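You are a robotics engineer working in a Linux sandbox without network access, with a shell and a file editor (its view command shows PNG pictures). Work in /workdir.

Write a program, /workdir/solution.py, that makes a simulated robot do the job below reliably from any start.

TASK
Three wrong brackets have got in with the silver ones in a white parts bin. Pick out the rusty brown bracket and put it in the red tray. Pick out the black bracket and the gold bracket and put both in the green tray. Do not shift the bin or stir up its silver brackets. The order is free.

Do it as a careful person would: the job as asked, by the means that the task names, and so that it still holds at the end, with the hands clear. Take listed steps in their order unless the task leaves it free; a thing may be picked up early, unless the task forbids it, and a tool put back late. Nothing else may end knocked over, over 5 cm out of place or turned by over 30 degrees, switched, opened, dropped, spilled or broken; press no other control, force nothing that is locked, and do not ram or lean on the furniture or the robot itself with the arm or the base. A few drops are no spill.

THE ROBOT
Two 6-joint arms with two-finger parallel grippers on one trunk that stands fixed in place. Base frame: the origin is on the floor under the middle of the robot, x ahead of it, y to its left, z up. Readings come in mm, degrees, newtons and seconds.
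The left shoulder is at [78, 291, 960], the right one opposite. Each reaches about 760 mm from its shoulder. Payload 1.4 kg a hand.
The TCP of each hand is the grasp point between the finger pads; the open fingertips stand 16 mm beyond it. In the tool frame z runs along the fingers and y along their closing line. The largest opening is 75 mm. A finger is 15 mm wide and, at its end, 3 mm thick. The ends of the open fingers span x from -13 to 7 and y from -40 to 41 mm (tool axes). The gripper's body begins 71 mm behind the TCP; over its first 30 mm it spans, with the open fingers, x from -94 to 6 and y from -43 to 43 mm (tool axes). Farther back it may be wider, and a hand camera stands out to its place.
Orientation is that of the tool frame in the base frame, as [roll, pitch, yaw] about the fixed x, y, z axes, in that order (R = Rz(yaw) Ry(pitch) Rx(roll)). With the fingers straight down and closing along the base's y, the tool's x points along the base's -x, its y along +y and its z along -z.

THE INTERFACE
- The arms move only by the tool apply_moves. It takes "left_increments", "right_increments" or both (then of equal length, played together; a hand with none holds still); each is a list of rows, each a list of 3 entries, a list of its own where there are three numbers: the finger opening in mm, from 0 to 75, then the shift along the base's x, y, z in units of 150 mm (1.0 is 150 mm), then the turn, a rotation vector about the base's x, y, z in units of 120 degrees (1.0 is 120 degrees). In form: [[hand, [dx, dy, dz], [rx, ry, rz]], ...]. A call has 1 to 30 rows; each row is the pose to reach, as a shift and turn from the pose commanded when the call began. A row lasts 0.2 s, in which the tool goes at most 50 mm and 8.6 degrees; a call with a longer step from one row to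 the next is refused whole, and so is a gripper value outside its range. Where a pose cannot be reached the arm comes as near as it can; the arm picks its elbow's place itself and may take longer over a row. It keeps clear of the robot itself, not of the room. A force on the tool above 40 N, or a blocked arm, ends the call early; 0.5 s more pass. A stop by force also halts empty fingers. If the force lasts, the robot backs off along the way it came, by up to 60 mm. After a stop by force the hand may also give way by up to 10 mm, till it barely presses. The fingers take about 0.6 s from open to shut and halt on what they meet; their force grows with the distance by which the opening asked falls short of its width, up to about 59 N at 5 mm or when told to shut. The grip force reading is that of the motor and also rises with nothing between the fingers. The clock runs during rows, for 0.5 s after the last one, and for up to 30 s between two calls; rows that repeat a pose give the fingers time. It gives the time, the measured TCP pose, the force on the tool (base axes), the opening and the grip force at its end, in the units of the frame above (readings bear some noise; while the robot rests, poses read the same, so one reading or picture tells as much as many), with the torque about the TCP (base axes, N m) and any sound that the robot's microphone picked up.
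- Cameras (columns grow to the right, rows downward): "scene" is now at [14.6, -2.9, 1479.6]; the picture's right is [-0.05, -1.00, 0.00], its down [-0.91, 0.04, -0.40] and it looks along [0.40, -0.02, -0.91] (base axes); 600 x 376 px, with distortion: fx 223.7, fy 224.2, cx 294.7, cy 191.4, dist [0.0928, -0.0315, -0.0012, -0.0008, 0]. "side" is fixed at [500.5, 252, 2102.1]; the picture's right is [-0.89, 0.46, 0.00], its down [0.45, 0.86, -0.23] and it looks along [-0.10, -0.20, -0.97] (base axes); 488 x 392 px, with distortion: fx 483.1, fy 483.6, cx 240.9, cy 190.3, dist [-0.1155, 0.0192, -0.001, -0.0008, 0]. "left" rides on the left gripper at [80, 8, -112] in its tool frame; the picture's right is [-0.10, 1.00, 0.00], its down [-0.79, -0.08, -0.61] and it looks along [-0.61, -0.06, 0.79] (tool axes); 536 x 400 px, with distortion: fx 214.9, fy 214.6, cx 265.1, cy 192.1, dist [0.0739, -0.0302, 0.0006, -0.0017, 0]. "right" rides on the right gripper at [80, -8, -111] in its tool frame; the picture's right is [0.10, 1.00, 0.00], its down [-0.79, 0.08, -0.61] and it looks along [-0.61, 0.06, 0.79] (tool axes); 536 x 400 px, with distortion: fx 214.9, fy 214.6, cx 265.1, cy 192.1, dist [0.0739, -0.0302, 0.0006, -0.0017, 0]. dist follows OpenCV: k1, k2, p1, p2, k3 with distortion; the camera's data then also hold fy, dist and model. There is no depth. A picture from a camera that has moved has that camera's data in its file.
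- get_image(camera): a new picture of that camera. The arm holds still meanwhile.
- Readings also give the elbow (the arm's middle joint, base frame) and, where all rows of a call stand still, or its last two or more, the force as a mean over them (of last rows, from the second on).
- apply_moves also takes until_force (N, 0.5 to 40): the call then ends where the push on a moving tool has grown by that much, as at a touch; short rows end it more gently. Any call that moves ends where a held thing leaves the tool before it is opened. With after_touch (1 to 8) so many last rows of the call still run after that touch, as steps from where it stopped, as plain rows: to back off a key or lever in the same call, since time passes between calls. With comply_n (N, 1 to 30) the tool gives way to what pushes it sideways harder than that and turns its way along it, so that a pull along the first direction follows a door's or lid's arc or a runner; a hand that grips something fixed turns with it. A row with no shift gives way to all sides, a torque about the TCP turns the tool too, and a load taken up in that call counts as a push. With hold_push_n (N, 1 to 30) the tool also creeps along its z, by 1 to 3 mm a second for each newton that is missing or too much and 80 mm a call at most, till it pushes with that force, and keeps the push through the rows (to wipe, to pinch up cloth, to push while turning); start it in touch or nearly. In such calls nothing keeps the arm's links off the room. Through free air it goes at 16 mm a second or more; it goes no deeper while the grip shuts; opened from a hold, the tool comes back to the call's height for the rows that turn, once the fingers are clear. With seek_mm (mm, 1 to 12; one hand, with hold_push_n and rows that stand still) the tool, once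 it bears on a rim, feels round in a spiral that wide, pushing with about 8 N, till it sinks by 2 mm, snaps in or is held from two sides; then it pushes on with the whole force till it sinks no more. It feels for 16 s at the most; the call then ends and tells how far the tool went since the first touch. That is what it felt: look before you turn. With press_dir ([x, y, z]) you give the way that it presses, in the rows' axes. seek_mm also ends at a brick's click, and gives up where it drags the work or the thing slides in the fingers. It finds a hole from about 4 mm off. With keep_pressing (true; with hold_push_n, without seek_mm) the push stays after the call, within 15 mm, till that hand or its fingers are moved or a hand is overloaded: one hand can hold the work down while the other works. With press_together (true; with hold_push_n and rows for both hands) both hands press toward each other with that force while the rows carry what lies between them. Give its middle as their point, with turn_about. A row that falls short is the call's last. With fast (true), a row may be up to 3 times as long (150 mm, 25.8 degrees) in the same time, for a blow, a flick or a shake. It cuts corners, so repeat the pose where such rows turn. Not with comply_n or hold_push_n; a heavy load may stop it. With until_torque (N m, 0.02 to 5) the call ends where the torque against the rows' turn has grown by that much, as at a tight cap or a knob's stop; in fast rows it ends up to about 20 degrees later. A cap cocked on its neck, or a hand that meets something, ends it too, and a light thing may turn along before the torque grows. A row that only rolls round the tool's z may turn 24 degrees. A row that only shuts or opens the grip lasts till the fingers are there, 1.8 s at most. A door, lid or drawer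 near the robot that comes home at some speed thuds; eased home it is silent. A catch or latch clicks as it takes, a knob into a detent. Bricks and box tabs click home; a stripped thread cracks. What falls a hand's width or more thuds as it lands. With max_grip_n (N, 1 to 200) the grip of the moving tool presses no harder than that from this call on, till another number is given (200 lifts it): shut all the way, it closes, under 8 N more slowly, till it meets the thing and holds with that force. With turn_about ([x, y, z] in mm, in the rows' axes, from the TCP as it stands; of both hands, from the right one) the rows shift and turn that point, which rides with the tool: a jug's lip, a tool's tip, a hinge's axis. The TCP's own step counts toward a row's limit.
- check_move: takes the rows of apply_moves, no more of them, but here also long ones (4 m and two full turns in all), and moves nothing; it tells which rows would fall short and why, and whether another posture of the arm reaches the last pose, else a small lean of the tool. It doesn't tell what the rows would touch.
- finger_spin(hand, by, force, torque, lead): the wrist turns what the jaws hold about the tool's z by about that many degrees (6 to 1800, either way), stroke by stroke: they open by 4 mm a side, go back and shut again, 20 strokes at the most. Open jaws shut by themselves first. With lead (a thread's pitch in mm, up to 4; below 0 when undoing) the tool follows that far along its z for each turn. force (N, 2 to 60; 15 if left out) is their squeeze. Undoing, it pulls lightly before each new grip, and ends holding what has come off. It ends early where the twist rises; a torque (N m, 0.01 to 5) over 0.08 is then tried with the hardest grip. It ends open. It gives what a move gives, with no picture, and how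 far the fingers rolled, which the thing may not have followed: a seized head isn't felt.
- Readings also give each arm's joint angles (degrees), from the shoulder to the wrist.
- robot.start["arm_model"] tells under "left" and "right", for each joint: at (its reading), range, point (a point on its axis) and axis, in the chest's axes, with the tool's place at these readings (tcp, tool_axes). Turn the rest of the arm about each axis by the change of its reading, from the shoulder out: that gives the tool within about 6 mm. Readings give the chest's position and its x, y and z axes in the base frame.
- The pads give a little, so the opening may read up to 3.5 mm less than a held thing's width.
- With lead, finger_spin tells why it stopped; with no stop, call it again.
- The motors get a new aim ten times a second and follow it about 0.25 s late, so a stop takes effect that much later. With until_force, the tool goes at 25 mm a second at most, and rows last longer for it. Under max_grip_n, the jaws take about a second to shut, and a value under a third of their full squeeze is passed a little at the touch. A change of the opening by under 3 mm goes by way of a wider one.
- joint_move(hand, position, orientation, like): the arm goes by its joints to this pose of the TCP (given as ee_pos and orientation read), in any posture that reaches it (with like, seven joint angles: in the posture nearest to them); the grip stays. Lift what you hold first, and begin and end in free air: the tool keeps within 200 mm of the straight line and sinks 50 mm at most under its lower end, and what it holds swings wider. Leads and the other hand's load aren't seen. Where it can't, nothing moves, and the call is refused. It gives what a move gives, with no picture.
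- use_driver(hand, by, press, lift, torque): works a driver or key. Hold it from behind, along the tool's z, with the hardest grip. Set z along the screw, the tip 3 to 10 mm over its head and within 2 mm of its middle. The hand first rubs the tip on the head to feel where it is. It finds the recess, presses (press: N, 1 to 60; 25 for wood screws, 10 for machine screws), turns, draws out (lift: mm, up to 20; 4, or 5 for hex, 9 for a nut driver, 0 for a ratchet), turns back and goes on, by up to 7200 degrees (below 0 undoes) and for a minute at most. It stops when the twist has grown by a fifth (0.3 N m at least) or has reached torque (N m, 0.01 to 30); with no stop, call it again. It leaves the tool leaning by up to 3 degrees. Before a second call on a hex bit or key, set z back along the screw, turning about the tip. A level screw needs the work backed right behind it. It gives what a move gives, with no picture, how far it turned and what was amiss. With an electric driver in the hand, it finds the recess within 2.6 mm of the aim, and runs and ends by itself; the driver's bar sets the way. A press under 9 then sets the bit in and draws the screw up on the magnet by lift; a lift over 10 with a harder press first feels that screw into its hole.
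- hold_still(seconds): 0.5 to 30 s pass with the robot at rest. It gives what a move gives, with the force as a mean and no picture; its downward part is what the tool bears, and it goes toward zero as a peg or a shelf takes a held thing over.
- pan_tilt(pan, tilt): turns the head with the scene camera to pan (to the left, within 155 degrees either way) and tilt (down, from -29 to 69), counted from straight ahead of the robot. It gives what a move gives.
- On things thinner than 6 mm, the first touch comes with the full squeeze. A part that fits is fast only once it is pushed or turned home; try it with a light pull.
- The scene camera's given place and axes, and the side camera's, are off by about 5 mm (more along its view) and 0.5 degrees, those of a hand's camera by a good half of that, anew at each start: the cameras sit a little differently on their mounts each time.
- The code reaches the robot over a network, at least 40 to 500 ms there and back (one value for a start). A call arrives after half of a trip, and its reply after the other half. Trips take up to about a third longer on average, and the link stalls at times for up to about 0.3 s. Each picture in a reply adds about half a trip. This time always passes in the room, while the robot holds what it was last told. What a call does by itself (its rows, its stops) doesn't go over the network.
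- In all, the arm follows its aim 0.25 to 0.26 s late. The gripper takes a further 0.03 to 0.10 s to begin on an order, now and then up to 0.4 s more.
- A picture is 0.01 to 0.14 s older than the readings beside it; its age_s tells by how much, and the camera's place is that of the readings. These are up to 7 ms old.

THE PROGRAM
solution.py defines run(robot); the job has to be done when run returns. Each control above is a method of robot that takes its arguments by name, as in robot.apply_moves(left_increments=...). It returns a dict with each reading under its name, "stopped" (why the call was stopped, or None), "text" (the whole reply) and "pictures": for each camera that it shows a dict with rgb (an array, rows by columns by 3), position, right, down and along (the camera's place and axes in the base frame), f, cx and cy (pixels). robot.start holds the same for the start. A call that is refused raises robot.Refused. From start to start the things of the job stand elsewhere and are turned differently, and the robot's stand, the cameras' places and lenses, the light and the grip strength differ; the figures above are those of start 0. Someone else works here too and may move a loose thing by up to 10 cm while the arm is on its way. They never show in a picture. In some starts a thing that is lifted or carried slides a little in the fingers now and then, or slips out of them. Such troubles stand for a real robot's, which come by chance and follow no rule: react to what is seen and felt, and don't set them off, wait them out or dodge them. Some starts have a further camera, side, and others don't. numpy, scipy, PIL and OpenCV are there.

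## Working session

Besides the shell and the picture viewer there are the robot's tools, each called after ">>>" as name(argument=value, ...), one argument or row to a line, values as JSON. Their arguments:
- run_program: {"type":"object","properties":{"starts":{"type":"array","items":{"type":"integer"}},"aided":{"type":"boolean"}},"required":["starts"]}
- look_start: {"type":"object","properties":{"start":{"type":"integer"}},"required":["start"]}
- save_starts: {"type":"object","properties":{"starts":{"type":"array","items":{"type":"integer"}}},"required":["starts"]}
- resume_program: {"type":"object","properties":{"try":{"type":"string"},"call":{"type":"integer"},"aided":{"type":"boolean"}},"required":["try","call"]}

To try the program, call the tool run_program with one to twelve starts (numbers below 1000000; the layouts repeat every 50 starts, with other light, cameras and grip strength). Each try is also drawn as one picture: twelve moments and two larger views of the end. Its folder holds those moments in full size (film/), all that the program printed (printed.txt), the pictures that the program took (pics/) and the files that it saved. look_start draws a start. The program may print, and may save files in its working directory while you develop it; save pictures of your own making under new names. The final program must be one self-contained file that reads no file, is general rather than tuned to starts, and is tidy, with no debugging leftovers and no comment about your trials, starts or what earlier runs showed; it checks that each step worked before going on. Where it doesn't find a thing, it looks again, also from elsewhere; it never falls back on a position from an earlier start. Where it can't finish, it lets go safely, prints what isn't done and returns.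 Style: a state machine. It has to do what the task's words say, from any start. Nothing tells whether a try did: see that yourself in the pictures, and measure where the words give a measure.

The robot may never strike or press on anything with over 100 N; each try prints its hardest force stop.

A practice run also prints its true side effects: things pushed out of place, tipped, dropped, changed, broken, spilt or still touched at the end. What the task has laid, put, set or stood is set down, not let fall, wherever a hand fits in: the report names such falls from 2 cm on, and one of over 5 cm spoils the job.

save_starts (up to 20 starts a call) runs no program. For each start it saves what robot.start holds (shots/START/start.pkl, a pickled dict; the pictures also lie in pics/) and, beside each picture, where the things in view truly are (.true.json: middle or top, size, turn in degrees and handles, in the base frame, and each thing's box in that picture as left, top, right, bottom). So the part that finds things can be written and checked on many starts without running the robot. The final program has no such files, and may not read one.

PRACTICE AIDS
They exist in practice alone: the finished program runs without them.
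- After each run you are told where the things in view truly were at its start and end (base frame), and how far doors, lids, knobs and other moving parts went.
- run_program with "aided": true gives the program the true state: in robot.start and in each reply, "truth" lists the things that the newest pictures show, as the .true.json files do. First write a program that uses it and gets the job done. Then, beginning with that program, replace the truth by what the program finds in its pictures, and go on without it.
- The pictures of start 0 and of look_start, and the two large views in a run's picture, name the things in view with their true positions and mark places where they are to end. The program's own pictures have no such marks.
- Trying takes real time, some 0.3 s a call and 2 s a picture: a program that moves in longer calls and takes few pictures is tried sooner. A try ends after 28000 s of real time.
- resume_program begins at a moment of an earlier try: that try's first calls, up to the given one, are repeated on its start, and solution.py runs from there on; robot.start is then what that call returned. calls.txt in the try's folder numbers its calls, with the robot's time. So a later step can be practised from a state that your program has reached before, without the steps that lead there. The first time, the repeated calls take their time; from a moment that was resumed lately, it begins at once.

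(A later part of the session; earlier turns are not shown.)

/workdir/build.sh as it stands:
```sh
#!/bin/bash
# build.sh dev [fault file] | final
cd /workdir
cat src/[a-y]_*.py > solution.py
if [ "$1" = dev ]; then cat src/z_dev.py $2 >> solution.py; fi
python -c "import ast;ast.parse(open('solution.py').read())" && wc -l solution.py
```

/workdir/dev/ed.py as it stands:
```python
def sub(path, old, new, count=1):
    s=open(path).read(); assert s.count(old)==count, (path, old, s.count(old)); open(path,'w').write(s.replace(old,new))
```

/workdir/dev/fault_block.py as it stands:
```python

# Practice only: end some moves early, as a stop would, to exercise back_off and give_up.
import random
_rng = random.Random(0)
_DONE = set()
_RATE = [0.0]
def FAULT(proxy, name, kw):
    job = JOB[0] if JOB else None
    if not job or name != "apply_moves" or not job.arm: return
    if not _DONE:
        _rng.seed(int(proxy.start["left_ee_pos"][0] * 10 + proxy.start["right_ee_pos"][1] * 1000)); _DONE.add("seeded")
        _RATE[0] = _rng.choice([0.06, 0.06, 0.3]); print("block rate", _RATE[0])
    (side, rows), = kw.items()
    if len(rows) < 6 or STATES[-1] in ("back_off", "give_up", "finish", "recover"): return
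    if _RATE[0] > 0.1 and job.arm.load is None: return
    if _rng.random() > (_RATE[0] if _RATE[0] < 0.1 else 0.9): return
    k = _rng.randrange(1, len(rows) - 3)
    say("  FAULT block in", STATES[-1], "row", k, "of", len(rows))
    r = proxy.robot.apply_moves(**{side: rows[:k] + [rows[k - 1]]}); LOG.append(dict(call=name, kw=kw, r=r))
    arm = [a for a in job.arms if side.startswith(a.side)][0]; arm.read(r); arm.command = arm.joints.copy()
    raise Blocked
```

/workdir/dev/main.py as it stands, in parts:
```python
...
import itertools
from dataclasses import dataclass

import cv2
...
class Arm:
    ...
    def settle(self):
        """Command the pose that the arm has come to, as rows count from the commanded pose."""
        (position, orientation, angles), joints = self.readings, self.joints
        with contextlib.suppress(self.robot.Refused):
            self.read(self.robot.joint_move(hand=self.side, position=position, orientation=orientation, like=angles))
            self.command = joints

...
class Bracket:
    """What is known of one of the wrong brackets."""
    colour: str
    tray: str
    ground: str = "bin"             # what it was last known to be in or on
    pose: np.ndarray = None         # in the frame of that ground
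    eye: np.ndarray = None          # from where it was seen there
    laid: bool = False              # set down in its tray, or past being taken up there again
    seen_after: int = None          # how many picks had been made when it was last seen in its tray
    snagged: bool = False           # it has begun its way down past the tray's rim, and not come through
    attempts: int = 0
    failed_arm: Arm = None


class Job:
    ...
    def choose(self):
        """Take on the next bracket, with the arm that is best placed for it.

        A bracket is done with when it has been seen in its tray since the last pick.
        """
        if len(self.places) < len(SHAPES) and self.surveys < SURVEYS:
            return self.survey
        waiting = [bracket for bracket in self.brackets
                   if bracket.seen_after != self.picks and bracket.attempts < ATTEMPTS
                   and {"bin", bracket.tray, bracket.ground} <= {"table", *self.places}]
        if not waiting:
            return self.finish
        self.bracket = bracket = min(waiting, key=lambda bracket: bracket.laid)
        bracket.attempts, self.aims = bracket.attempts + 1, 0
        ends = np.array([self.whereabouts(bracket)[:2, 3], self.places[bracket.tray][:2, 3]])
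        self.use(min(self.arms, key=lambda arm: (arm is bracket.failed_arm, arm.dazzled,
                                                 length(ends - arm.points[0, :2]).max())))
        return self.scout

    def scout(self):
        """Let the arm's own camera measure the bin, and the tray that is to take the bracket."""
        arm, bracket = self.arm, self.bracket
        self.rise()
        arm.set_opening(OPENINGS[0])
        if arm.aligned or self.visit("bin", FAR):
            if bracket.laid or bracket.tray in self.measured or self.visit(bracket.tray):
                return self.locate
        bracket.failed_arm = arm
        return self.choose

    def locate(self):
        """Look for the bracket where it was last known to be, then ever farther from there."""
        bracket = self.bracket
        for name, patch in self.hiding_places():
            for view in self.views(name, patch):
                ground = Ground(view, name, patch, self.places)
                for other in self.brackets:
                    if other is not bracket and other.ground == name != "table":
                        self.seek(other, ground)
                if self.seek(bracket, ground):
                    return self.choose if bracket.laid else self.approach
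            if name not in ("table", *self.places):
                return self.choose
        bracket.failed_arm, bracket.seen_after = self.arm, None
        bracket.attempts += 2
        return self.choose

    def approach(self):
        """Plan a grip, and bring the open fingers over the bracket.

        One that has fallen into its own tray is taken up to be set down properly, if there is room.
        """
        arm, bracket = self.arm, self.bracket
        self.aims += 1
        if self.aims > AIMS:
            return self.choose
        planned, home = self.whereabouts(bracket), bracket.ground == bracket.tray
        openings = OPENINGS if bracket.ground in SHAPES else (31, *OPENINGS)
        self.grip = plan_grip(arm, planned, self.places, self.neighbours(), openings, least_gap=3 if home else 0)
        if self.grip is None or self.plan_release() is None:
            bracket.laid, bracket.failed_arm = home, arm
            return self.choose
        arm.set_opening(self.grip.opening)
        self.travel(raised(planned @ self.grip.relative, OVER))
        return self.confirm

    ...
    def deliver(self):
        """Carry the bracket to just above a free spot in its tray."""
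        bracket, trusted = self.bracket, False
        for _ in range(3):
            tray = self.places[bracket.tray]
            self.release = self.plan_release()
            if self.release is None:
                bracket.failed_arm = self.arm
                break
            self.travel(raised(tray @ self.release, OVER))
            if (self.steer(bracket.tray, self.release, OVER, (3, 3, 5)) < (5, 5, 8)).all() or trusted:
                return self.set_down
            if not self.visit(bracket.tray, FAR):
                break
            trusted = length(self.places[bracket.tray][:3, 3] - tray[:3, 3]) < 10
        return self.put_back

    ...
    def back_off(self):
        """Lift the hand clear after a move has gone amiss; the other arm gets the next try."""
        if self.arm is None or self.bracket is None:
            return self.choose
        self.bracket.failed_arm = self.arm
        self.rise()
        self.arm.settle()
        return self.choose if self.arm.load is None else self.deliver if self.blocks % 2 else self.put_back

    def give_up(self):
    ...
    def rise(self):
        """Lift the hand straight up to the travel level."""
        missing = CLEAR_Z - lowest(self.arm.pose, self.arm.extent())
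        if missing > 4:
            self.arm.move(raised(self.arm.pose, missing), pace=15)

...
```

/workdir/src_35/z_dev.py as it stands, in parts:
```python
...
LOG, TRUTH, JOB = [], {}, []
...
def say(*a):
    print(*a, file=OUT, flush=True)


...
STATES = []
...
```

View /workdir/view/a.png

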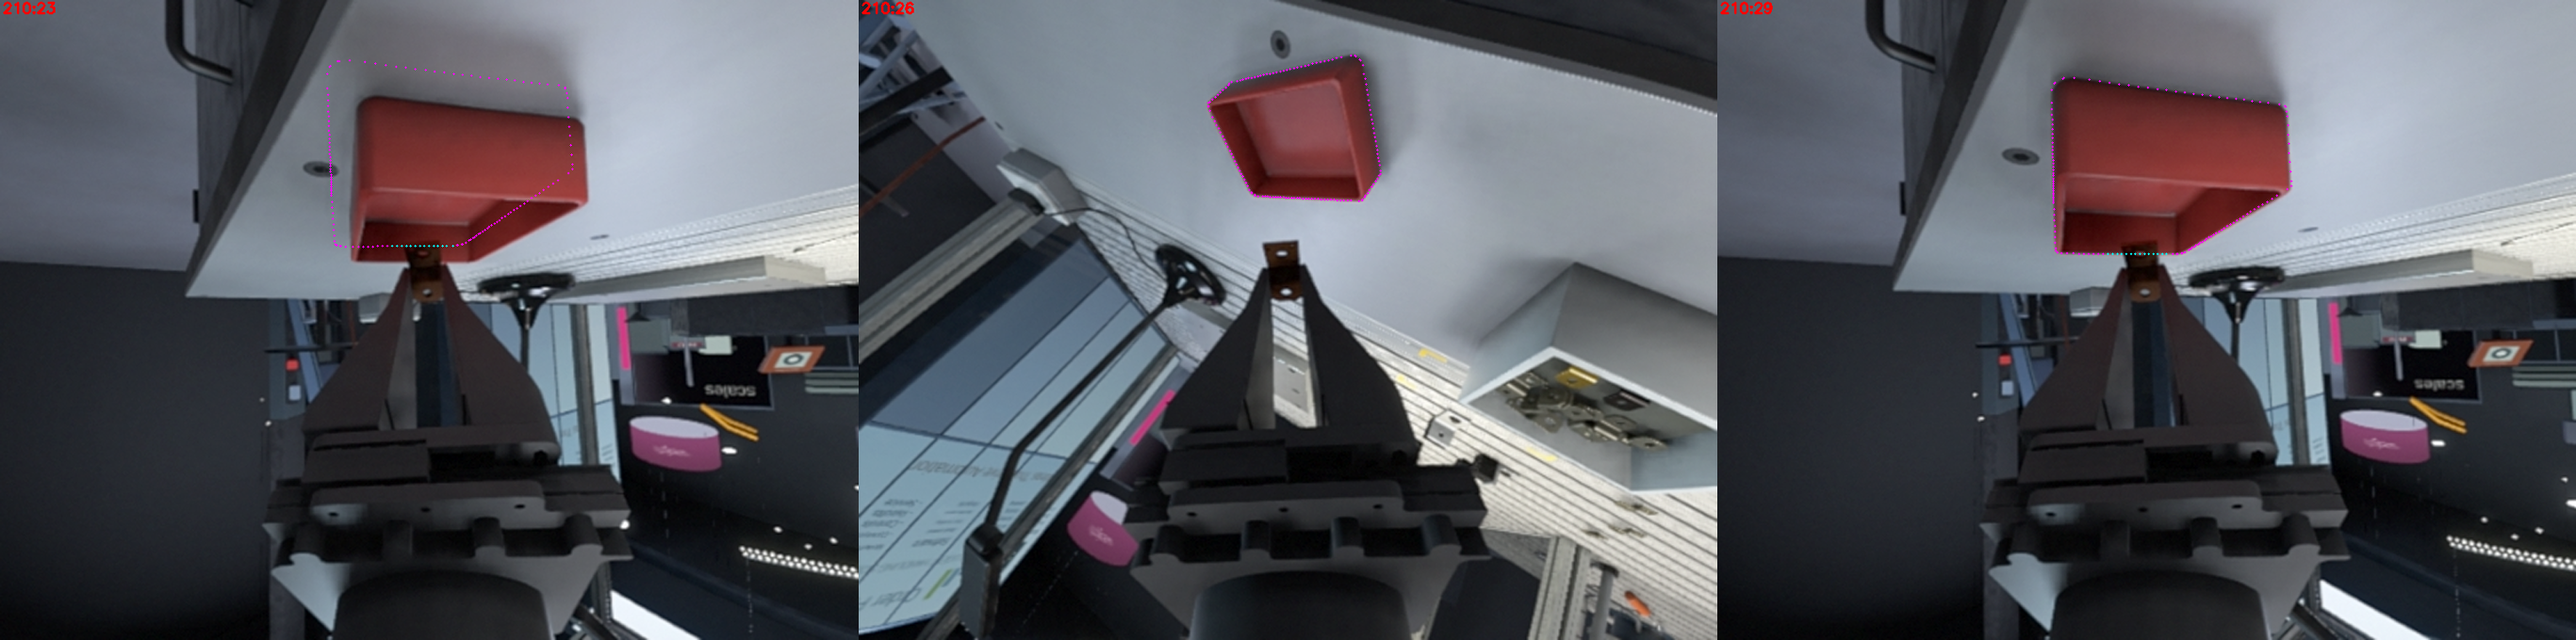

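```bash
cd /workdir; cat > dev/fault_desync.py <<'E'

# Practice only: shift the commanded pose behind the program's back, to exercise settle.
import random
_rng = random.Random(0)
_DONE = []
def FAULT(proxy, name, kw):
    job = JOB[0] if JOB else None
    if not job or name != "apply_moves" or not job.arm: return
    if not _DONE: _rng.seed(int(proxy.start["left_ee_pos"][0] * 10 + proxy.start["right_ee_pos"][1] * 1000)); _DONE.append(-99)
    (side, rows), = kw.items()
    if len(rows) < 12 or len(LOG) - _DONE[-1] < 30 or len(_DONE) > 3 or not side.startswith(job.arm.side) or _rng.random() > 0.2: return
    _DONE.append(len(LOG))
    size, way = _rng.choice([7, 12, 30]), _rng.uniform(0, 6.28)
    shift = size * np.array([np.cos(way), np.sin(way), _rng.uniform(0.5, 1)]) / 1.25
    say("  FAULT desync in", STATES[-1], shift); print("desync", STATES[-1], shift)
    return {side: [[r[0], (np.array(r[1]) + shift / 150 * min(1, (i + 1) / 8)).tolist(), r[2]] for i, r in enumerate(rows)]}
E
./build.sh dev dev/fault_desync.py
```

```text
1468 solution.py
```

>>> run_program(
  starts=[105,102,108,110,46],
)

```text
start 105: the program ran to its end; ended at 214 s after 95 calls; force stops 0; side effects: none; picture: runs/036_start105/film.png
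truly, at the start (base frame, mm): black bracket middle [526.0, 20.0, 824.0], turned 0.0 degrees; pass tray middle [642.0, 174.0, 794.0], turned -35.0 degrees; yellow zinc bracket middle [526.0, -7.0, 824.0], turned 0.0 degrees; rusty bracket middle [526.0, 47.0, 824.0], turned 0.0 degrees; reject tray middle [448.0, -213.0, 794.0], turned -150.0 degrees; steel bracket middle [574.0, 57.0, 824.0], turned -179.0 degrees; white parts bin middle [550.0, 20.0, 813.0], turned -90.0 degrees; steel bracket middle [578.0, 41.0, 824.0], turned 177.0 degrees; steel bracket middle [574.0, -19.0, 826.0], turned -13.0 degrees; steel bracket middle [567.0, 12.0, 824.0], turned 117.0 degrees; steel bracket middle [577.0, -18.0, 824.0], turned -11.0 degrees; steel bracket middle [573.0, -2.0, 829.0], turned 153.0 degrees; steel bracket middle [572.0, 1.0, 829.0], turned 153.0 degrees; steel bracket middle [575.0, 12.0, 827.0], turned 165.0 degrees; steel bracket middle [585.0, 26.0, 826.0], turned -93.0 degrees; steel bracket middle [592.0, 3.0, 831.0], turned 85.0 degrees
truly, at the end (base frame, mm): black bracket middle [666.0, 159.0, 788.0], turned -28.0 degrees; pass tray middle [642.0, 174.0, 794.0], turned -35.0 degrees; yellow zinc bracket middle [626.0, 186.0, 788.0], turned 2.0 degrees; rusty bracket middle [448.0, -214.0, 789.0], turned 25.0 degrees; reject tray middle [448.0, -213.0, 794.0], turned -150.0 degrees
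truly, parts that move: lamp button slides from 0 (shut) to 2 (open) mm: -0 at the start, -0 to -0 on the way, -0 at the end
96 calls; {'survey': 1, 'approach': 3, 'grasp': 3, 'deliver': 3}

start 102: the program ran to its end; ended at 263 s after 113 calls; force stops 0; side effects: none; picture: runs/036_start102/film.png
truly, at the start (base frame, mm): black bracket middle [476.0, -30.0, 824.0], turned 0.0 degrees; pass tray middle [529.0, 153.0, 794.0], turned 12.0 degrees; yellow zinc bracket middle [476.0, -57.0, 824.0], turned 0.0 degrees; rusty bracket middle [476.0, -3.0, 824.0], turned 0.0 degrees; reject tray middle [491.0, -188.0, 794.0], turned 51.0 degrees; steel bracket middle [524.0, -69.0, 826.0], turned -13.0 degrees; steel bracket middle [522.0, -49.0, 829.0], turned 153.0 degrees; steel bracket middle [523.0, -52.0, 829.0], turned 153.0 degrees; steel bracket middle [517.0, -38.0, 824.0], turned 117.0 degrees; steel bracket middle [527.0, -68.0, 824.0], turned -11.0 degrees; white parts bin middle [500.0, -30.0, 813.0], turned -90.0 degrees; steel bracket middle [525.0, -38.0, 827.0], turned 165.0 degrees; steel bracket middle [542.0, -47.0, 831.0], turned 85.0 degrees; steel bracket middle [535.0, -24.0, 826.0], turned -93.0 degrees; steel bracket middle [528.0, -9.0, 824.0], turned 177.0 degrees; steel bracket middle [524.0, 7.0, 824.0], turned -179.0 degrees
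truly, at the end (base frame, mm): black bracket middle [509.0, 156.0, 794.0], turned 10.0 degrees; pass tray middle [529.0, 153.0, 794.0], turned 12.0 degrees; yellow zinc bracket middle [509.0, 147.0, 788.0], turned -80.0 degrees; rusty bracket middle [507.0, -181.0, 788.0], turned 31.0 degrees; reject tray middle [491.0, -188.0, 794.0], turned 51.0 degrees; steel bracket middle [524.0, -69.0, 826.0], turned -13.0 degrees; steel bracket middle [527.0, -68.0, 824.0], turned -11.0 degrees; steel bracket middle [671.0, 290.0, 783.0], turned 8.0 degrees; steel bracket middle [523.0, -52.0, 829.0], turned 153.0 degrees; steel bracket middle [522.0, -49.0, 829.0], turned 153.0 degrees; steel bracket middle [524.0, 7.0, 824.0], turned -179.0 degrees; steel bracket middle [517.0, -38.0, 824.0], turned 118.0 degrees; steel bracket middle [671.0, 223.0, 784.0], turned -26.0 degrees
desync scout [23.7 -3.7 12.2]
desync locate [1.3 5.4 3.1]
desync locate [1.9 9.4 6.1]
114 calls; {'survey': 1, 'approach': 4, 'grasp': 4, 'deliver': 3, 'back_off': 2}

start 108: the program ran to its end; ended at 432 s after 181 calls; force stops 0; side effects: none; picture: runs/036_start108/film.png
truly, at the start (base frame, mm): black bracket middle [526.0, 20.0, 824.0], turned 0.0 degrees; pass tray middle [471.0, 257.0, 794.0], turned 136.0 degrees; yellow zinc bracket middle [526.0, -7.0, 824.0], turned 0.0 degrees; rusty bracket middle [526.0, 47.0, 824.0], turned 0.0 degrees; reject tray middle [474.0, -217.0, 794.0], turned -113.0 degrees; steel bracket middle [574.0, 57.0, 824.0], turned -179.0 degrees; white parts bin middle [550.0, 20.0, 813.0], turned -90.0 degrees; steel bracket middle [578.0, 41.0, 824.0], turned 177.0 degrees; steel bracket middle [567.0, 12.0, 824.0], turned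 117.0 degrees; steel bracket middle [575.0, 12.0, 827.0], turned 165.0 degrees; steel bracket middle [572.0, 1.0, 829.0], turned 153.0 degrees; steel bracket middle [573.0, -2.0, 829.0], turned 153.0 degrees; steel bracket middle [585.0, 26.0, 826.0], turned -93.0 degrees; steel bracket middle [574.0, -19.0, 826.0], turned -13.0 degrees; steel bracket middle [592.0, 3.0, 831.0], turned 85.0 degrees
truly, at the end (base frame, mm): black bracket middle [487.0, 244.0, 788.0], turned 39.0 degrees; pass tray middle [471.0, 257.0, 794.0], turned 136.0 degrees; yellow zinc bracket middle [467.0, 285.0, 791.0], turned 11.0 degrees; rusty bracket middle [477.0, -221.0, 789.0], turned -51.0 degrees; reject tray middle [474.0, -217.0, 794.0], turned -113.0 degrees
desync scout [-0.9  5.5  5.3]
desync deliver [-9.1 -3.2  8.0]
desync deliver [ -7.0 -22.9  23.1]
182 calls; {'survey': 1, 'approach': 5, 'grasp': 5, 'deliver': 5, 'put_back': 1, 'back_off': 3}

start 110: the program ran to its end; ended at 314 s after 143 calls; force stops 0; side effects: none; picture: runs/036_start110/film.png
truly, at the start (base frame, mm): black bracket middle [526.0, 20.0, 824.0], turned 0.0 degrees; pass tray middle [536.0, 272.0, 794.0], turned 178.0 degrees; yellow zinc bracket middle [526.0, -7.0, 824.0], turned 0.0 degrees; rusty bracket middle [526.0, 47.0, 824.0], turned 0.0 degrees; reject tray middle [466.0, -232.0, 794.0], turned 113.0 degrees; steel bracket middle [574.0, 57.0, 824.0], turned -179.0 degrees; white parts bin middle [550.0, 20.0, 813.0], turned -90.0 degrees; steel bracket middle [578.0, 41.0, 824.0], turned 177.0 degrees; steel bracket middle [567.0, 12.0, 824.0], turned 117.0 degrees; steel bracket middle [574.0, -19.0, 826.0], turned -13.0 degrees; steel bracket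 middle [575.0, 12.0, 827.0], turned 165.0 degrees; steel bracket middle [572.0, 1.0, 829.0], turned 153.0 degrees; steel bracket middle [573.0, -2.0, 829.0], turned 153.0 degrees; steel bracket middle [585.0, 26.0, 826.0], turned -93.0 degrees; steel bracket middle [592.0, 3.0, 831.0], turned 85.0 degrees
truly, at the end (base frame, mm): black bracket middle [517.0, 272.0, 788.0], turned 0.0 degrees; pass tray middle [536.0, 272.0, 794.0], turned 178.0 degrees; yellow zinc bracket middle [558.0, 272.0, 788.0], turned 72.0 degrees; rusty bracket middle [465.0, -227.0, 788.0], turned -65.0 degrees; reject tray middle [466.0, -232.0, 794.0], turned 113.0 degrees
desync scout [-3.8 -4.1  5.2]
desync deliver [0.9 9.6 8.7]
desync scout [9.0 3.2 4.9]
144 calls; {'survey': 1, 'approach': 4, 'grasp': 4, 'deliver': 3, 'back_off': 2}

start 46: the program ran to its end; ended at 214 s after 106 calls; force stops 0; side effects: none; picture: runs/036_start46/film.png
truly, at the start (base frame, mm): black bracket middle [476.0, 20.0, 824.0], turned 0.0 degrees; pass tray middle [429.0, 175.0, 794.0], turned 75.0 degrees; yellow zinc bracket middle [476.0, -7.0, 824.0], turned 0.0 degrees; rusty bracket middle [476.0, 47.0, 824.0], turned 0.0 degrees; reject tray middle [458.0, -153.0, 794.0], turned 56.0 degrees; steel bracket middle [524.0, -19.0, 826.0], turned -13.0 degrees; steel bracket middle [523.0, -2.0, 829.0], turned 153.0 degrees; steel bracket middle [522.0, 1.0, 829.0], turned 153.0 degrees; steel bracket middle [517.0, 12.0, 824.0], turned 117.0 degrees; white parts bin middle [500.0, 20.0, 813.0], turned -90.0 degrees; steel bracket middle [525.0, 12.0, 827.0], turned 165.0 degrees; steel bracket middle [524.0, 57.0, 824.0], turned -179.0 degrees; steel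 bracket middle [542.0, 3.0, 831.0], turned 85.0 degrees; steel bracket middle [528.0, 41.0, 824.0], turned 177.0 degrees; steel bracket middle [535.0, 26.0, 826.0], turned -93.0 degrees
truly, at the end (base frame, mm): black bracket middle [436.0, 195.0, 788.0], turned -13.0 degrees; pass tray middle [429.0, 175.0, 794.0], turned 75.0 degrees; yellow zinc bracket middle [426.0, 154.0, 788.0], turned -18.0 degrees; rusty bracket middle [462.0, -155.0, 789.0], turned -44.0 degrees; reject tray middle [458.0, -153.0, 794.0], turned 56.0 degrees; steel bracket middle [524.0, 57.0, 824.0], turned -179.0 degrees
desync scout [-5.0  8.2  4.8]
desync deliver [23.9 -1.8 16.4]
107 calls; {'survey': 1, 'approach': 4, 'grasp': 4, 'deliver': 4, 'back_off': 2}
```

```bash
cd /workdir; grep -vE "move (left|right)| q=" runs/036_start102/trace.txt | cut -c1-160 | sed -n '12,200p'; 
```

```text
[17 t=43.9] approach rusty left w=23.3
[18 t=51.8] confirm rusty left w=23.3
      rusty in bin: [(658, 0.6, [-25.0, 26.8, -21.5], 0, 1.0), (448, 0.5, [-14.5, 26.8, -21.9], 0, 0.9)]
[19 t=51.8] grasp rusty left w=23.3
    steer bin 11.0 True [ 2.6  0.2  0.7 -0.1 -0.3  0.4]
    steer bin 0 True [ 0.2 -1.1  1.4 -0.2 -0.0 -0.2]
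[24 t=59.5] deliver rusty left w=13.5
    steer red 34.0 True [-0.8 -0.3 -4.9  0.2  0.4 -0.1]
[30 t=69.4] set_down rusty left w=13.5
[34 t=76.0] locate rusty left w=23.4
      rusty in red: [(621, 0.7, [14.8, -5.5, -19.5], 156, 1.0), (487, 0.54, [17.8, -6.2, -19.5], 156, 1.0)]
[37 t=83.3] choose rusty left w=23.4
[37 t=83.3] scout gold left w=23.4
[39 t=89.2] locate gold left w=23.4
      black in bin: [(801, 0.76, [-24.2, -0.2, -21.5], 0, 1.0), (595, 0.62, [-19.8, -0.2, -21.5], 160, 1.0), (545, 0.5, [-32.5, 1.2, -21.9], 172, 0.9)]
      gold in bin: [(915, 0.84, [-23.5, -27.2, -21.5], 2, 1.0), (916, 0.86, [-24.2, -27.2, -21.5], 2, 1.0)]
[41 t=93.4] approach gold left w=23.4
[42 t=101.4] confirm gold left w=23.4
      gold in bin: [(650, 0.58, [-23.5, -27.2, -21.5], 2, 1.0), (475, 0.58, [-12.2, -27.2, -21.9], -2, 0.9)]
[43 t=101.4] grasp gold left w=23.4
    steer bin 11.0 True [ 0.3 -0.7 -1.8  0.3  0.1  0.2]
    steer bin 0 True [-0.7  0.2 -0.2  0.4  0.3 -0.0]
[48 t=108.9] deliver gold left w=13.5
    steer green 34.0 True [ 0.2 -0.8 -1.6 -0.0  0.0  0.1]
[56 t=122.6] set_down gold left w=13.5
[60 t=129.0] locate gold left w=23.3
  FAULT desync in locate [1.3 5.4 3.1]
      gold in green: [(84, 0.09, [-22.8, -7.0, -19.5], 106, 1.0), (98, 0.11, [-22.8, -5.5, -19.5], 104, 1.0)]
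      gold in green: [(803, 0.83, [-21.2, -1.0, -19.5], -90, 1.0), (677, 0.65, [-21.2, -4.0, -19.5], -90, 1.0)]
[65 t=144.2] choose gold left w=23.3
[65 t=144.2] scout black left w=23.3
[65 t=144.2] locate black left w=23.3
      black in bin: [(792, 0.75, [-23.5, -0.2, -21.5], 0, 1.0), (568, 0.59, [-18.2, -1.0, -21.5], 158, 1.0), (533, 0.49, [-31.8, 1.2, -21.9], 172, 0.9)]
[67 t=149.2] approach black left w=23.3
[68 t=156.3] confirm black left w=23.3
      black in bin: [(700, 0.65, [-24.2, -0.2, -21.5], 0, 1.0), (590, 0.7, [-17.5, -0.2, -21.5], 176, 1.0)]
[69 t=156.3] grasp black left w=23.3
    steer bin 11.0 False [-1.1  4.4 -2.6  0.3  0.4  0.2]
[79 t=167.6] back_off black left w=23.3
[81 t=170.9] choose black left w=23.3
[82 t=176.1] scout black right w=22.9
[86 t=189.9] locate black right w=22.9
      black in bin: [(751, 0.71, [-24.2, 0.5, -21.5], -2, 1.0), (619, 0.57, [-20.5, 0.5, -21.5], -2, 1.0)]
[88 t=194.8] approach black right w=22.9
[89 t=201.1] confirm black right w=22.9
      black in bin: [(684, 0.63, [-24.2, 0.5, -21.5], 0, 1.0), (592, 0.76, [-18.2, 0.5, -21.5], -178, 1.0)]
[90 t=201.1] grasp black right w=22.9
    steer bin 11.0 True [-0.7 -0.4  0.3  0.1  0.2 -0.2]
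    steer bin 0 True [-1.0  0.7  0.7 -0.3  0.1 -0.1]
[95 t=209.1] deliver black right w=13.7
    steer green 34.0 True [-0.2  0.1 -4.8 -0.2  0.3  0.2]
[101 t=219.2] set_down black right w=13.7
[105 t=226.3] locate black right w=23.3
      gold in green: [(251, 0.28, [-22.0, -14.5, -19.9], 82, 0.9)]
      black in green: []
  FAULT desync in locate [1.9 9.4 6.1]
      gold in green: [(283, 0.36, [-26.5, -9.2, -19.5], 180, 1.0)]
      black in green: [(254, 0.45, [-25.0, 5.8, -17.0], 172, 0.0)]
[110 t=240.4] choose black right w=23.3
[111 t=248.7] scout rusty left w=23.3
[111 t=248.7] locate rusty left w=23.3
      rusty in red: [(639, 0.73, [14.8, -5.5, -19.5], 156, 1.0), (536, 0.61, [17.0, -6.2, -19.5], 156, 1.0)]
[113 t=255.3] choose rusty left w=23.3
[113 t=255.3] finish rusty left w=23.3
```

```bash
cd /workdir; grep -vE "move (left|right)| q=| in bin" runs/036_start108/trace.txt | cut -c1-130 
```

```text
[1 t=0.0] survey None None w=None
[5 t=8.2] choose None None w=None
[6 t=10.7] scout rusty right w=75.0
  FAULT desync in scout [-0.9  5.5  5.3]
[11 t=24.1] locate rusty right w=22.9
[13 t=30.2] approach rusty right w=22.9
[14 t=40.1] confirm rusty right w=22.9
[15 t=40.1] grasp rusty right w=22.9
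    steer bin 11.0 False [-1.1  4.7  1.5  0.1  0.2  0.1]
[25 t=52.3] back_off rusty right w=22.9
[27 t=56.1] choose rusty right w=22.9
[28 t=61.7] scout rusty left w=75.0
[33 t=77.8] locate rusty left w=23.2
[35 t=82.3] approach rusty left w=23.2
[36 t=89.8] confirm rusty left w=23.2
[37 t=89.8] grasp rusty left w=23.2
    steer bin 11.0 True [-1.4  0.5 -2.8  0.3  0.5 -0.1]
    steer bin 0 True [-0.6  0.2  0.5  0.3  0.1  0.1]
[42 t=96.5] deliver rusty left w=13.6
  FAULT desync in deliver [-9.1 -3.2  8.0]
    steer red 34.0 False [-12.6  -7.1  -2.0   0.2   1.3  -0.5]
[48 t=108.0] back_off rusty left w=13.6
[49 t=108.7] deliver rusty left w=13.6
    steer red 34.0 True [-0.4 -0.3 -1.1  0.2  0.2 -0.4]
[52 t=112.4] set_down rusty left w=13.6
[56 t=117.4] locate rusty left w=23.5
      rusty in red: [(470, 0.58, [-0.2, -2.5, -19.5], 52, 1.0), (384, 0.47, [-1.0, -5.5, -19.9], -122, 0.9)]
[59 t=125.2] choose rusty left w=23.5
[59 t=125.2] scout gold left w=23.5
[61 t=132.1] locate gold left w=23.5
[63 t=135.8] approach gold left w=23.5
[64 t=142.3] confirm gold left w=23.5
[65 t=142.3] grasp gold left w=23.5
    steer bin 11.0 True [ 0.3  0.2 -1.1  0.1  0.1 -0.1]
    steer bin 0 True [ 0.0  0.2 -0.4 -0.2  0.1 -0.1]
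[76 t=157.1] deliver gold left w=13.6
  FAULT desync in deliver [ -7.0 -22.9  23.1]
[79 t=164.8] back_off gold left w=13.6
[81 t=167.2] put_back gold left w=13.6
    steer bin 34.0 True [ 0.7  0.9 -1.8 -0.0 -0.2 -0.0]
[86 t=176.9] choose gold left w=23.7
[88 t=184.1] scout gold right w=22.9
[91 t=192.7] locate gold right w=22.9
[93 t=197.5] approach gold right w=22.9
[94 t=207.2] confirm gold right w=22.9
[95 t=207.2] grasp gold right w=22.9
    steer bin 11.0 True [ 0.6 -1.2 -0.9  0.2 -0.0 -0.2]
    steer bin 0 True [-0.7 -0.0 -0.9 -0.2  0.0 -0.1]
[106 t=218.6] deliver gold right w=13.5
    steer green 34.0 True [ 0.4 -2.2 -4.6 -0.7  0.5  0.3]
[112 t=229.5] set_down gold right w=13.5
[116 t=235.6] locate gold right w=23.2
      gold in green: [(44, 0.1, [23.0, -21.2, -17.0], 90, 0.0)]
      gold in green: []
      gold in green: []
      gold in green: []
      gold in table: []
      gold in table: []
      gold in table: []
      rusty in red: [(657, 0.76, [-2.5, -3.2, -19.9], -118, 0.9), (594, 0.63, [-1.8, -1.0, -19.5], -132, 1.0)]
      gold in red: []
      rusty in red: [(595, 0.7, [-4.0, -4.8, -19.5], -126, 1.0), (495, 0.54, [-2.5, -1.8, -19.5], -124, 1.0)]
      gold in red: []
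      rusty in red: [(600, 0.73, [-1.8, -3.2, -19.5], 60, 1.0), (509, 0.62, [-2.5, -5.5, -19.5], 62, 1.0)]
      gold in red: []
      rusty in red: [(752, 0.83, [-4.0, -3.2, -19.5], -134, 1.0), (692, 0.76, [-3.2, -1.8, -19.5], -132, 1.0)]
      gold in red: []
[152 t=342.9] choose gold right w=23.2
[153 t=350.0] scout black left w=23.7
[155 t=355.1] locate black left w=23.7
[157 t=359.6] approach black left w=23.7
[158 t=370.0] confirm black left w=23.7
[159 t=370.0] grasp black left w=23.7
    steer bin 11.0 True [-0.1 -0.0  0.7 -0.0  0.0 -0.2]
    steer bin 0 True [ 0.1  0.4  0.9 -0.2  0.1  0.1]
[164 t=379.9] deliver black left w=13.7
    steer green 34.0 True [-1.3 -3.1  0.1  0.2 -0.3 -0.5]
[168 t=390.8] set_down black left w=13.6
[172 t=397.2] locate black left w=23.7
      gold in green: [(129, 0.42, [22.2, -17.5, -17.0], -126, 0.0), (84, 0.25, [23.8, -15.2, -17.0], 54, 0.0)]
      black in green: [(86, 0.12, [-21.2, -4.8, -17.0], -82, 0.0), (90, 0.13, [-21.2, -4.8, -17.0], -82, 0.0)]
      gold in green: [(114, 0.33, [21.5, -19.8, -17.0], -124, 0.0)]
      black in green: [(324, 0.5, [-19.0, -1.8, -17.0], -86, 0.0), (317, 0.5, [-19.0, -2.5, -17.0], -86, 0.0)]
[178 t=416.5] choose black left w=23.7
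[179 t=422.2] scout rusty right w=23.2
[179 t=422.2] locate rusty right w=23.2
      rusty in red: [(654, 0.76, [-2.5, -2.5, -19.5], 68, 1.0), (600, 0.64, [-1.8, -1.0, -19.5], -132, 1.0)]
[181 t=426.2] choose rusty right w=23.2
[181 t=426.2] finish rusty right w=23.2
```

```bash
cd /workdir; grep -n "failed_arm" src/*.py; PYTHONPATH=dev python - <<'E'
from ed import sub
p='src/h_job.py'
sub('src/a_geometry.py','from dataclasses import dataclass\n','from collections import Counter\nfrom dataclasses import dataclass, field\n')
sub(p,'''    failed_arm: Arm = None
''','''    failures: Counter = field(default_factory=Counter)      # by arm; a mishap counts as half a one
''')
sub(p,'''(arm is bracket.failed_arm, arm.dazzled,
''','''(int(bracket.failures[arm]), arm.dazzled,
''')
sub(p,'''        bracket.failed_arm = arm
''','''        bracket.failures[arm] += 1
''')
sub(p,'''        bracket.failed_arm, bracket.seen_after = self.arm, None
        bracket.attempts += 2
''','''        bracket.failures[self.arm] += 1
        bracket.attempts, bracket.seen_after = bracket.attempts + 2, None
''')
sub(p,'''            bracket.laid, bracket.failed_arm = home, arm
''','''            bracket.laid = home
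            bracket.failures[arm] += 1
''')
sub(p,'''                bracket.failed_arm = self.arm
                break''','''                bracket.failures[self.arm] += 1
                break''')
sub(p,'''        """Lift the hand clear after a move has gone amiss; the other arm gets the next try."""
        if self.arm is None or self.bracket is None:
            return self.choose
        self.bracket.failed_arm = self.arm
        self.rise()
        self.arm.settle()
        return self.choose if self.arm.load is None else self.deliver if self.blocks % 2 else self.put_back
''','''        """Lift the hand clear after a move has gone amiss. The same arm gets a second try, but no third."""
        arm, bracket = self.arm, self.bracket
        if arm is None or bracket is None:
            return self.choose
        bracket.failures[arm] += 0.5
        self.rise()
        arm.settle()
        return self.choose if arm.load is None else self.deliver if bracket.failures[arm] % 1 else self.put_back
''')
E
grep -n "failed_arm" src/*.py dev/*.py | grep -v main.py; ./build.sh dev dev/fault_desync.py
```

```text
src/h_job.py:23:    failed_arm: Arm = None
src/h_job.py:88:        self.use(min(self.arms, key=lambda arm: (arm is bracket.failed_arm, arm.dazzled,
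src/h_job.py:100:        bracket.failed_arm = arm
src/h_job.py:116:        bracket.failed_arm, bracket.seen_after = self.arm, None
src/h_job.py:133:            bracket.laid, bracket.failed_arm = home, arm
src/h_job.py:190:                bracket.failed_arm = self.arm
src/h_job.py:237:        self.bracket.failed_arm = self.arm
1471 solution.py
```

>>> run_program(
  starts=[102,108,110,122,123],
)

```text
start 102: the program ran to its end; ended at 280 s after 113 calls; force stops 0; side effects: none; picture: runs/037_start102/film.png
truly, at the start (base frame, mm): black bracket middle [476.0, -30.0, 824.0], turned 0.0 degrees; pass tray middle [529.0, 153.0, 794.0], turned 12.0 degrees; yellow zinc bracket middle [476.0, -57.0, 824.0], turned 0.0 degrees; rusty bracket middle [476.0, -3.0, 824.0], turned 0.0 degrees; reject tray middle [491.0, -188.0, 794.0], turned 51.0 degrees; steel bracket middle [524.0, -69.0, 826.0], turned -13.0 degrees; steel bracket middle [522.0, -49.0, 829.0], turned 153.0 degrees; steel bracket middle [523.0, -52.0, 829.0], turned 153.0 degrees; steel bracket middle [517.0, -38.0, 824.0], turned 117.0 degrees; steel bracket middle [527.0, -68.0, 824.0], turned -11.0 degrees; white parts bin middle [500.0, -30.0, 813.0], turned -90.0 degrees; steel bracket middle [525.0, -38.0, 827.0], turned 165.0 degrees; steel bracket middle [542.0, -47.0, 831.0], turned 85.0 degrees; steel bracket middle [535.0, -24.0, 826.0], turned -93.0 degrees; steel bracket middle [528.0, -9.0, 824.0], turned 177.0 degrees; steel bracket middle [524.0, 7.0, 824.0], turned -179.0 degrees
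truly, at the end (base frame, mm): black bracket middle [549.0, 157.0, 788.0], turned -78.0 degrees; pass tray middle [529.0, 153.0, 794.0], turned 12.0 degrees; yellow zinc bracket middle [508.0, 146.0, 788.0], turned -79.0 degrees; rusty bracket middle [495.0, -186.0, 789.0], turned 12.0 degrees; reject tray middle [491.0, -188.0, 794.0], turned 51.0 degrees; steel bracket middle [524.0, -69.0, 826.0], turned -13.0 degrees; steel bracket middle [527.0, -68.0, 824.0], turned -11.0 degrees; steel bracket middle [671.0, 290.0, 783.0], turned 8.0 degrees; steel bracket middle [523.0, -52.0, 829.0], turned 153.0 degrees; steel bracket middle [522.0, -49.0, 829.0], turned 153.0 degrees
desync scout [23.7 -3.7 12.2]
desync locate [1.3 5.4 3.1]
desync choose [1.9 9.4 6.1]
114 calls; {'survey': 1, 'approach': 4, 'grasp': 4, 'deliver': 3, 'back_off': 2}

start 108: the program ran to its end; ended at 272 s after 137 calls; force stops 0; side effects: none; picture: runs/037_start108/film.png
truly, at the start (base frame, mm): black bracket middle [526.0, 20.0, 824.0], turned 0.0 degrees; pass tray middle [471.0, 257.0, 794.0], turned 136.0 degrees; yellow zinc bracket middle [526.0, -7.0, 824.0], turned 0.0 degrees; rusty bracket middle [526.0, 47.0, 824.0], turned 0.0 degrees; reject tray middle [474.0, -217.0, 794.0], turned -113.0 degrees; steel bracket middle [574.0, 57.0, 824.0], turned -179.0 degrees; white parts bin middle [550.0, 20.0, 813.0], turned -90.0 degrees; steel bracket middle [578.0, 41.0, 824.0], turned 177.0 degrees; steel bracket middle [567.0, 12.0, 824.0], turned 117.0 degrees; steel bracket middle [575.0, 12.0, 827.0], turned 165.0 degrees; steel bracket middle [572.0, 1.0, 829.0], turned 153.0 degrees; steel bracket middle [573.0, -2.0, 829.0], turned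 153.0 degrees; steel bracket middle [585.0, 26.0, 826.0], turned -93.0 degrees; steel bracket middle [574.0, -19.0, 826.0], turned -13.0 degrees; steel bracket middle [592.0, 3.0, 831.0], turned 85.0 degrees
truly, at the end (base frame, mm): black bracket middle [459.0, 274.0, 788.0], turned 57.0 degrees; pass tray middle [471.0, 257.0, 794.0], turned 136.0 degrees; yellow zinc bracket middle [488.0, 244.0, 788.0], turned 38.0 degrees; rusty bracket middle [469.0, -218.0, 788.0], turned -18.0 degrees; reject tray middle [474.0, -217.0, 794.0], turned -113.0 degrees
desync scout [-0.9  5.5  5.3]
desync deliver [-9.1 -3.2  8.0]
desync choose [ -7.0 -22.9  23.1]
138 calls; {'survey': 1, 'approach': 4, 'grasp': 4, 'deliver': 3, 'back_off': 2}

start 110: the program ran to its end; ended at 287 s after 130 calls; force stops 0; side effects: none; picture: runs/037_start110/film.png
truly, at the start (base frame, mm): black bracket middle [526.0, 20.0, 824.0], turned 0.0 degrees; pass tray middle [536.0, 272.0, 794.0], turned 178.0 degrees; yellow zinc bracket middle [526.0, -7.0, 824.0], turned 0.0 degrees; rusty bracket middle [526.0, 47.0, 824.0], turned 0.0 degrees; reject tray middle [466.0, -232.0, 794.0], turned 113.0 degrees; steel bracket middle [574.0, 57.0, 824.0], turned -179.0 degrees; white parts bin middle [550.0, 20.0, 813.0], turned -90.0 degrees; steel bracket middle [578.0, 41.0, 824.0], turned 177.0 degrees; steel bracket middle [567.0, 12.0, 824.0], turned 117.0 degrees; steel bracket middle [574.0, -19.0, 826.0], turned -13.0 degrees; steel bracket middle [575.0, 12.0, 827.0], turned 165.0 degrees; steel bracket middle [572.0, 1.0, 829.0], turned 153.0 degrees; steel bracket middle [573.0, -2.0, 829.0], turned 153.0 degrees; steel bracket middle [585.0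, 26.0, 826.0], turned -93.0 degrees; steel bracket middle [592.0, 3.0, 831.0], turned 85.0 degrees
truly, at the end (base frame, mm): black bracket middle [516.0, 271.0, 788.0], turned -1.0 degrees; pass tray middle [536.0, 272.0, 794.0], turned 179.0 degrees; yellow zinc bracket middle [558.0, 272.0, 788.0], turned 74.0 degrees; rusty bracket middle [463.0, -222.0, 788.0], turned 10.0 degrees; reject tray middle [466.0, -232.0, 794.0], turned 113.0 degrees
truly, parts that move: right cupboard left door turns from 0 (shut) to 100 (open) degrees: 0 at the start, 0 to 0 on the way, 0 at the end
desync scout [-3.8 -4.1  5.2]
desync deliver [0.9 9.6 8.7]
desync choose [9.0 3.2 4.9]
131 calls; {'survey': 1, 'approach': 4, 'grasp': 4, 'deliver': 3, 'back_off': 2}

start 122: the program ran to its end; ended at 247 s after 101 calls; force stops 0; side effects: none; picture: runs/037_start122/film.png
truly, at the start (base frame, mm): black bracket middle [376.0, 20.0, 824.0], turned 0.0 degrees; pass tray middle [411.0, 211.0, 794.0], turned 41.0 degrees; yellow zinc bracket middle [376.0, -7.0, 824.0], turned 0.0 degrees; rusty bracket middle [376.0, 47.0, 824.0], turned 0.0 degrees; reject tray middle [473.0, -183.0, 794.0], turned -26.0 degrees; steel bracket middle [424.0, 57.0, 824.0], turned -179.0 degrees; steel bracket middle [428.0, 41.0, 824.0], turned 177.0 degrees; steel bracket middle [424.0, -19.0, 826.0], turned -13.0 degrees; steel bracket middle [427.0, -18.0, 824.0], turned -11.0 degrees; steel bracket middle [423.0, -2.0, 829.0], turned 153.0 degrees; steel bracket middle [422.0, 1.0, 829.0], turned 153.0 degrees; steel bracket middle [417.0, 12.0, 824.0], turned 117.0 degrees; steel bracket middle [435.0, 26.0, 826.0], turned -93.0 degrees; steel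 bracket middle [425.0, 12.0, 827.0], turned 165.0 degrees; white parts bin middle [400.0, 20.0, 813.0], turned -90.0 degrees; steel bracket middle [442.0, 3.0, 831.0], turned 85.0 degrees
truly, at the end (base frame, mm): black bracket middle [397.0, 196.0, 788.0], turned -48.0 degrees; pass tray middle [411.0, 211.0, 794.0], turned 41.0 degrees; yellow zinc bracket middle [428.0, 225.0, 788.0], turned -41.0 degrees; rusty bracket middle [477.0, -181.0, 788.0], turned 16.0 degrees; reject tray middle [473.0, -183.0, 794.0], turned -26.0 degrees; steel bracket middle [571.0, 340.0, 783.0], turned 8.0 degrees; steel bracket middle [571.0, 274.0, 784.0], turned -26.0 degrees; steel bracket middle [424.0, 57.0, 824.0], turned -179.0 degrees; pocket tray middle [582.0, 480.0, 784.0], turned -90.0 degrees; steel bracket middle [424.0, -19.0, 826.0], turned -13.0 degrees; steel bracket middle [427.0, -18.0, 824.0], turned -11.0 degrees; steel bracket middle [428.0, 41.0, 824.0], turned 177.0 degrees; lamp button middle [596.0, -426.0, 802.0], slid to -0.0 (shut 0.0, open 2.0); steel bracket middle [423.0, -2.0, 829.0], turned 153.0 degrees; steel bracket middle [422.0, 0.0, 829.0], turned 153.0 degrees; steel bracket middle [435.0, 26.0, 826.0], turned -93.0 degrees
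truly, parts that move: lamp button slides from 0 (shut) to 2 (open) mm: -0 at the start, -0 to -0 on the way, -0 at the end
desync scout [1.9 9.4 4.8]
desync choose [-5.3  8.0  8.6]
desync locate [-0.5  9.6  5.7]
102 calls; {'survey': 1, 'approach': 4, 'grasp': 4, 'deliver': 3, 'back_off': 1}

start 123: the program ran to its end; ended at 232 s after 91 calls; force stops 0; side effects: none; picture: runs/037_start123/film.png
truly, at the start (base frame, mm): black bracket middle [426.0, 20.0, 824.0], turned 0.0 degrees; pass tray middle [397.0, 228.0, 794.0], turned -6.0 degrees; yellow zinc bracket middle [426.0, -7.0, 824.0], turned 0.0 degrees; rusty bracket middle [426.0, 47.0, 824.0], turned 0.0 degrees; reject tray middle [434.0, -147.0, 794.0], turned -172.0 degrees; steel bracket middle [474.0, 57.0, 824.0], turned -179.0 degrees; steel bracket middle [474.0, -19.0, 826.0], turned -13.0 degrees; steel bracket middle [473.0, -2.0, 829.0], turned 153.0 degrees; steel bracket middle [472.0, 1.0, 829.0], turned 153.0 degrees; steel bracket middle [478.0, 41.0, 824.0], turned 177.0 degrees; steel bracket middle [477.0, -18.0, 824.0], turned -11.0 degrees; steel bracket middle [467.0, 12.0, 824.0], turned 117.0 degrees; white parts bin middle [450.0, 20.0, 813.0], turned -90.0 degrees; steel bracket middle [475.0, 12.0, 827.0], turned 165.0 degrees; steel bracket middle [485.0, 26.0, 826.0], turned -93.0 degrees; steel bracket middle [492.0, 3.0, 831.0], turned 85.0 degrees
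truly, at the end (base frame, mm): black bracket middle [377.0, 230.0, 788.0], turned -56.0 degrees; pass tray middle [397.0, 228.0, 794.0], turned -6.0 degrees; yellow zinc bracket middle [417.0, 222.0, 788.0], turned -86.0 degrees; rusty bracket middle [435.0, -146.0, 788.0], turned 24.0 degrees; reject tray middle [434.0, -147.0, 794.0], turned -172.0 degrees; steel bracket middle [474.0, 57.0, 824.0], turned -179.0 degrees; steel bracket middle [474.0, -19.0, 826.0], turned -13.0 degrees; steel bracket middle [477.0, -18.0, 824.0], turned -11.0 degrees; steel bracket middle [621.0, 340.0, 783.0], turned 8.0 degrees; steel bracket middle [473.0, -2.0, 829.0], turned 153.0 degrees; steel bracket middle [478.0, 41.0, 824.0], turned 177.0 degrees; steel bracket middle [472.0, 1.0, 829.0], turned 153.0 degrees; steel bracket middle [621.0, 274.0, 784.0], turned -26.0 degrees; steel bracket middle [467.0, 12.0, 824.0], turned 118.0 degrees; steel bracket middle [492.0, 3.0, 831.0], turned 86.0 degrees; white parts bin middle [450.0, 20.0, 813.0], turned -90.0 degrees
desync scout [-19.4 -14.1  12.4]
92 calls; {'survey': 1, 'approach': 3, 'grasp': 3, 'deliver': 3, 'back_off': 1}
```

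```bash
cd /workdir; cp -r src src_ok37; ./build.sh dev dev/fault_block.py
```

```text
1476 solution.py
```

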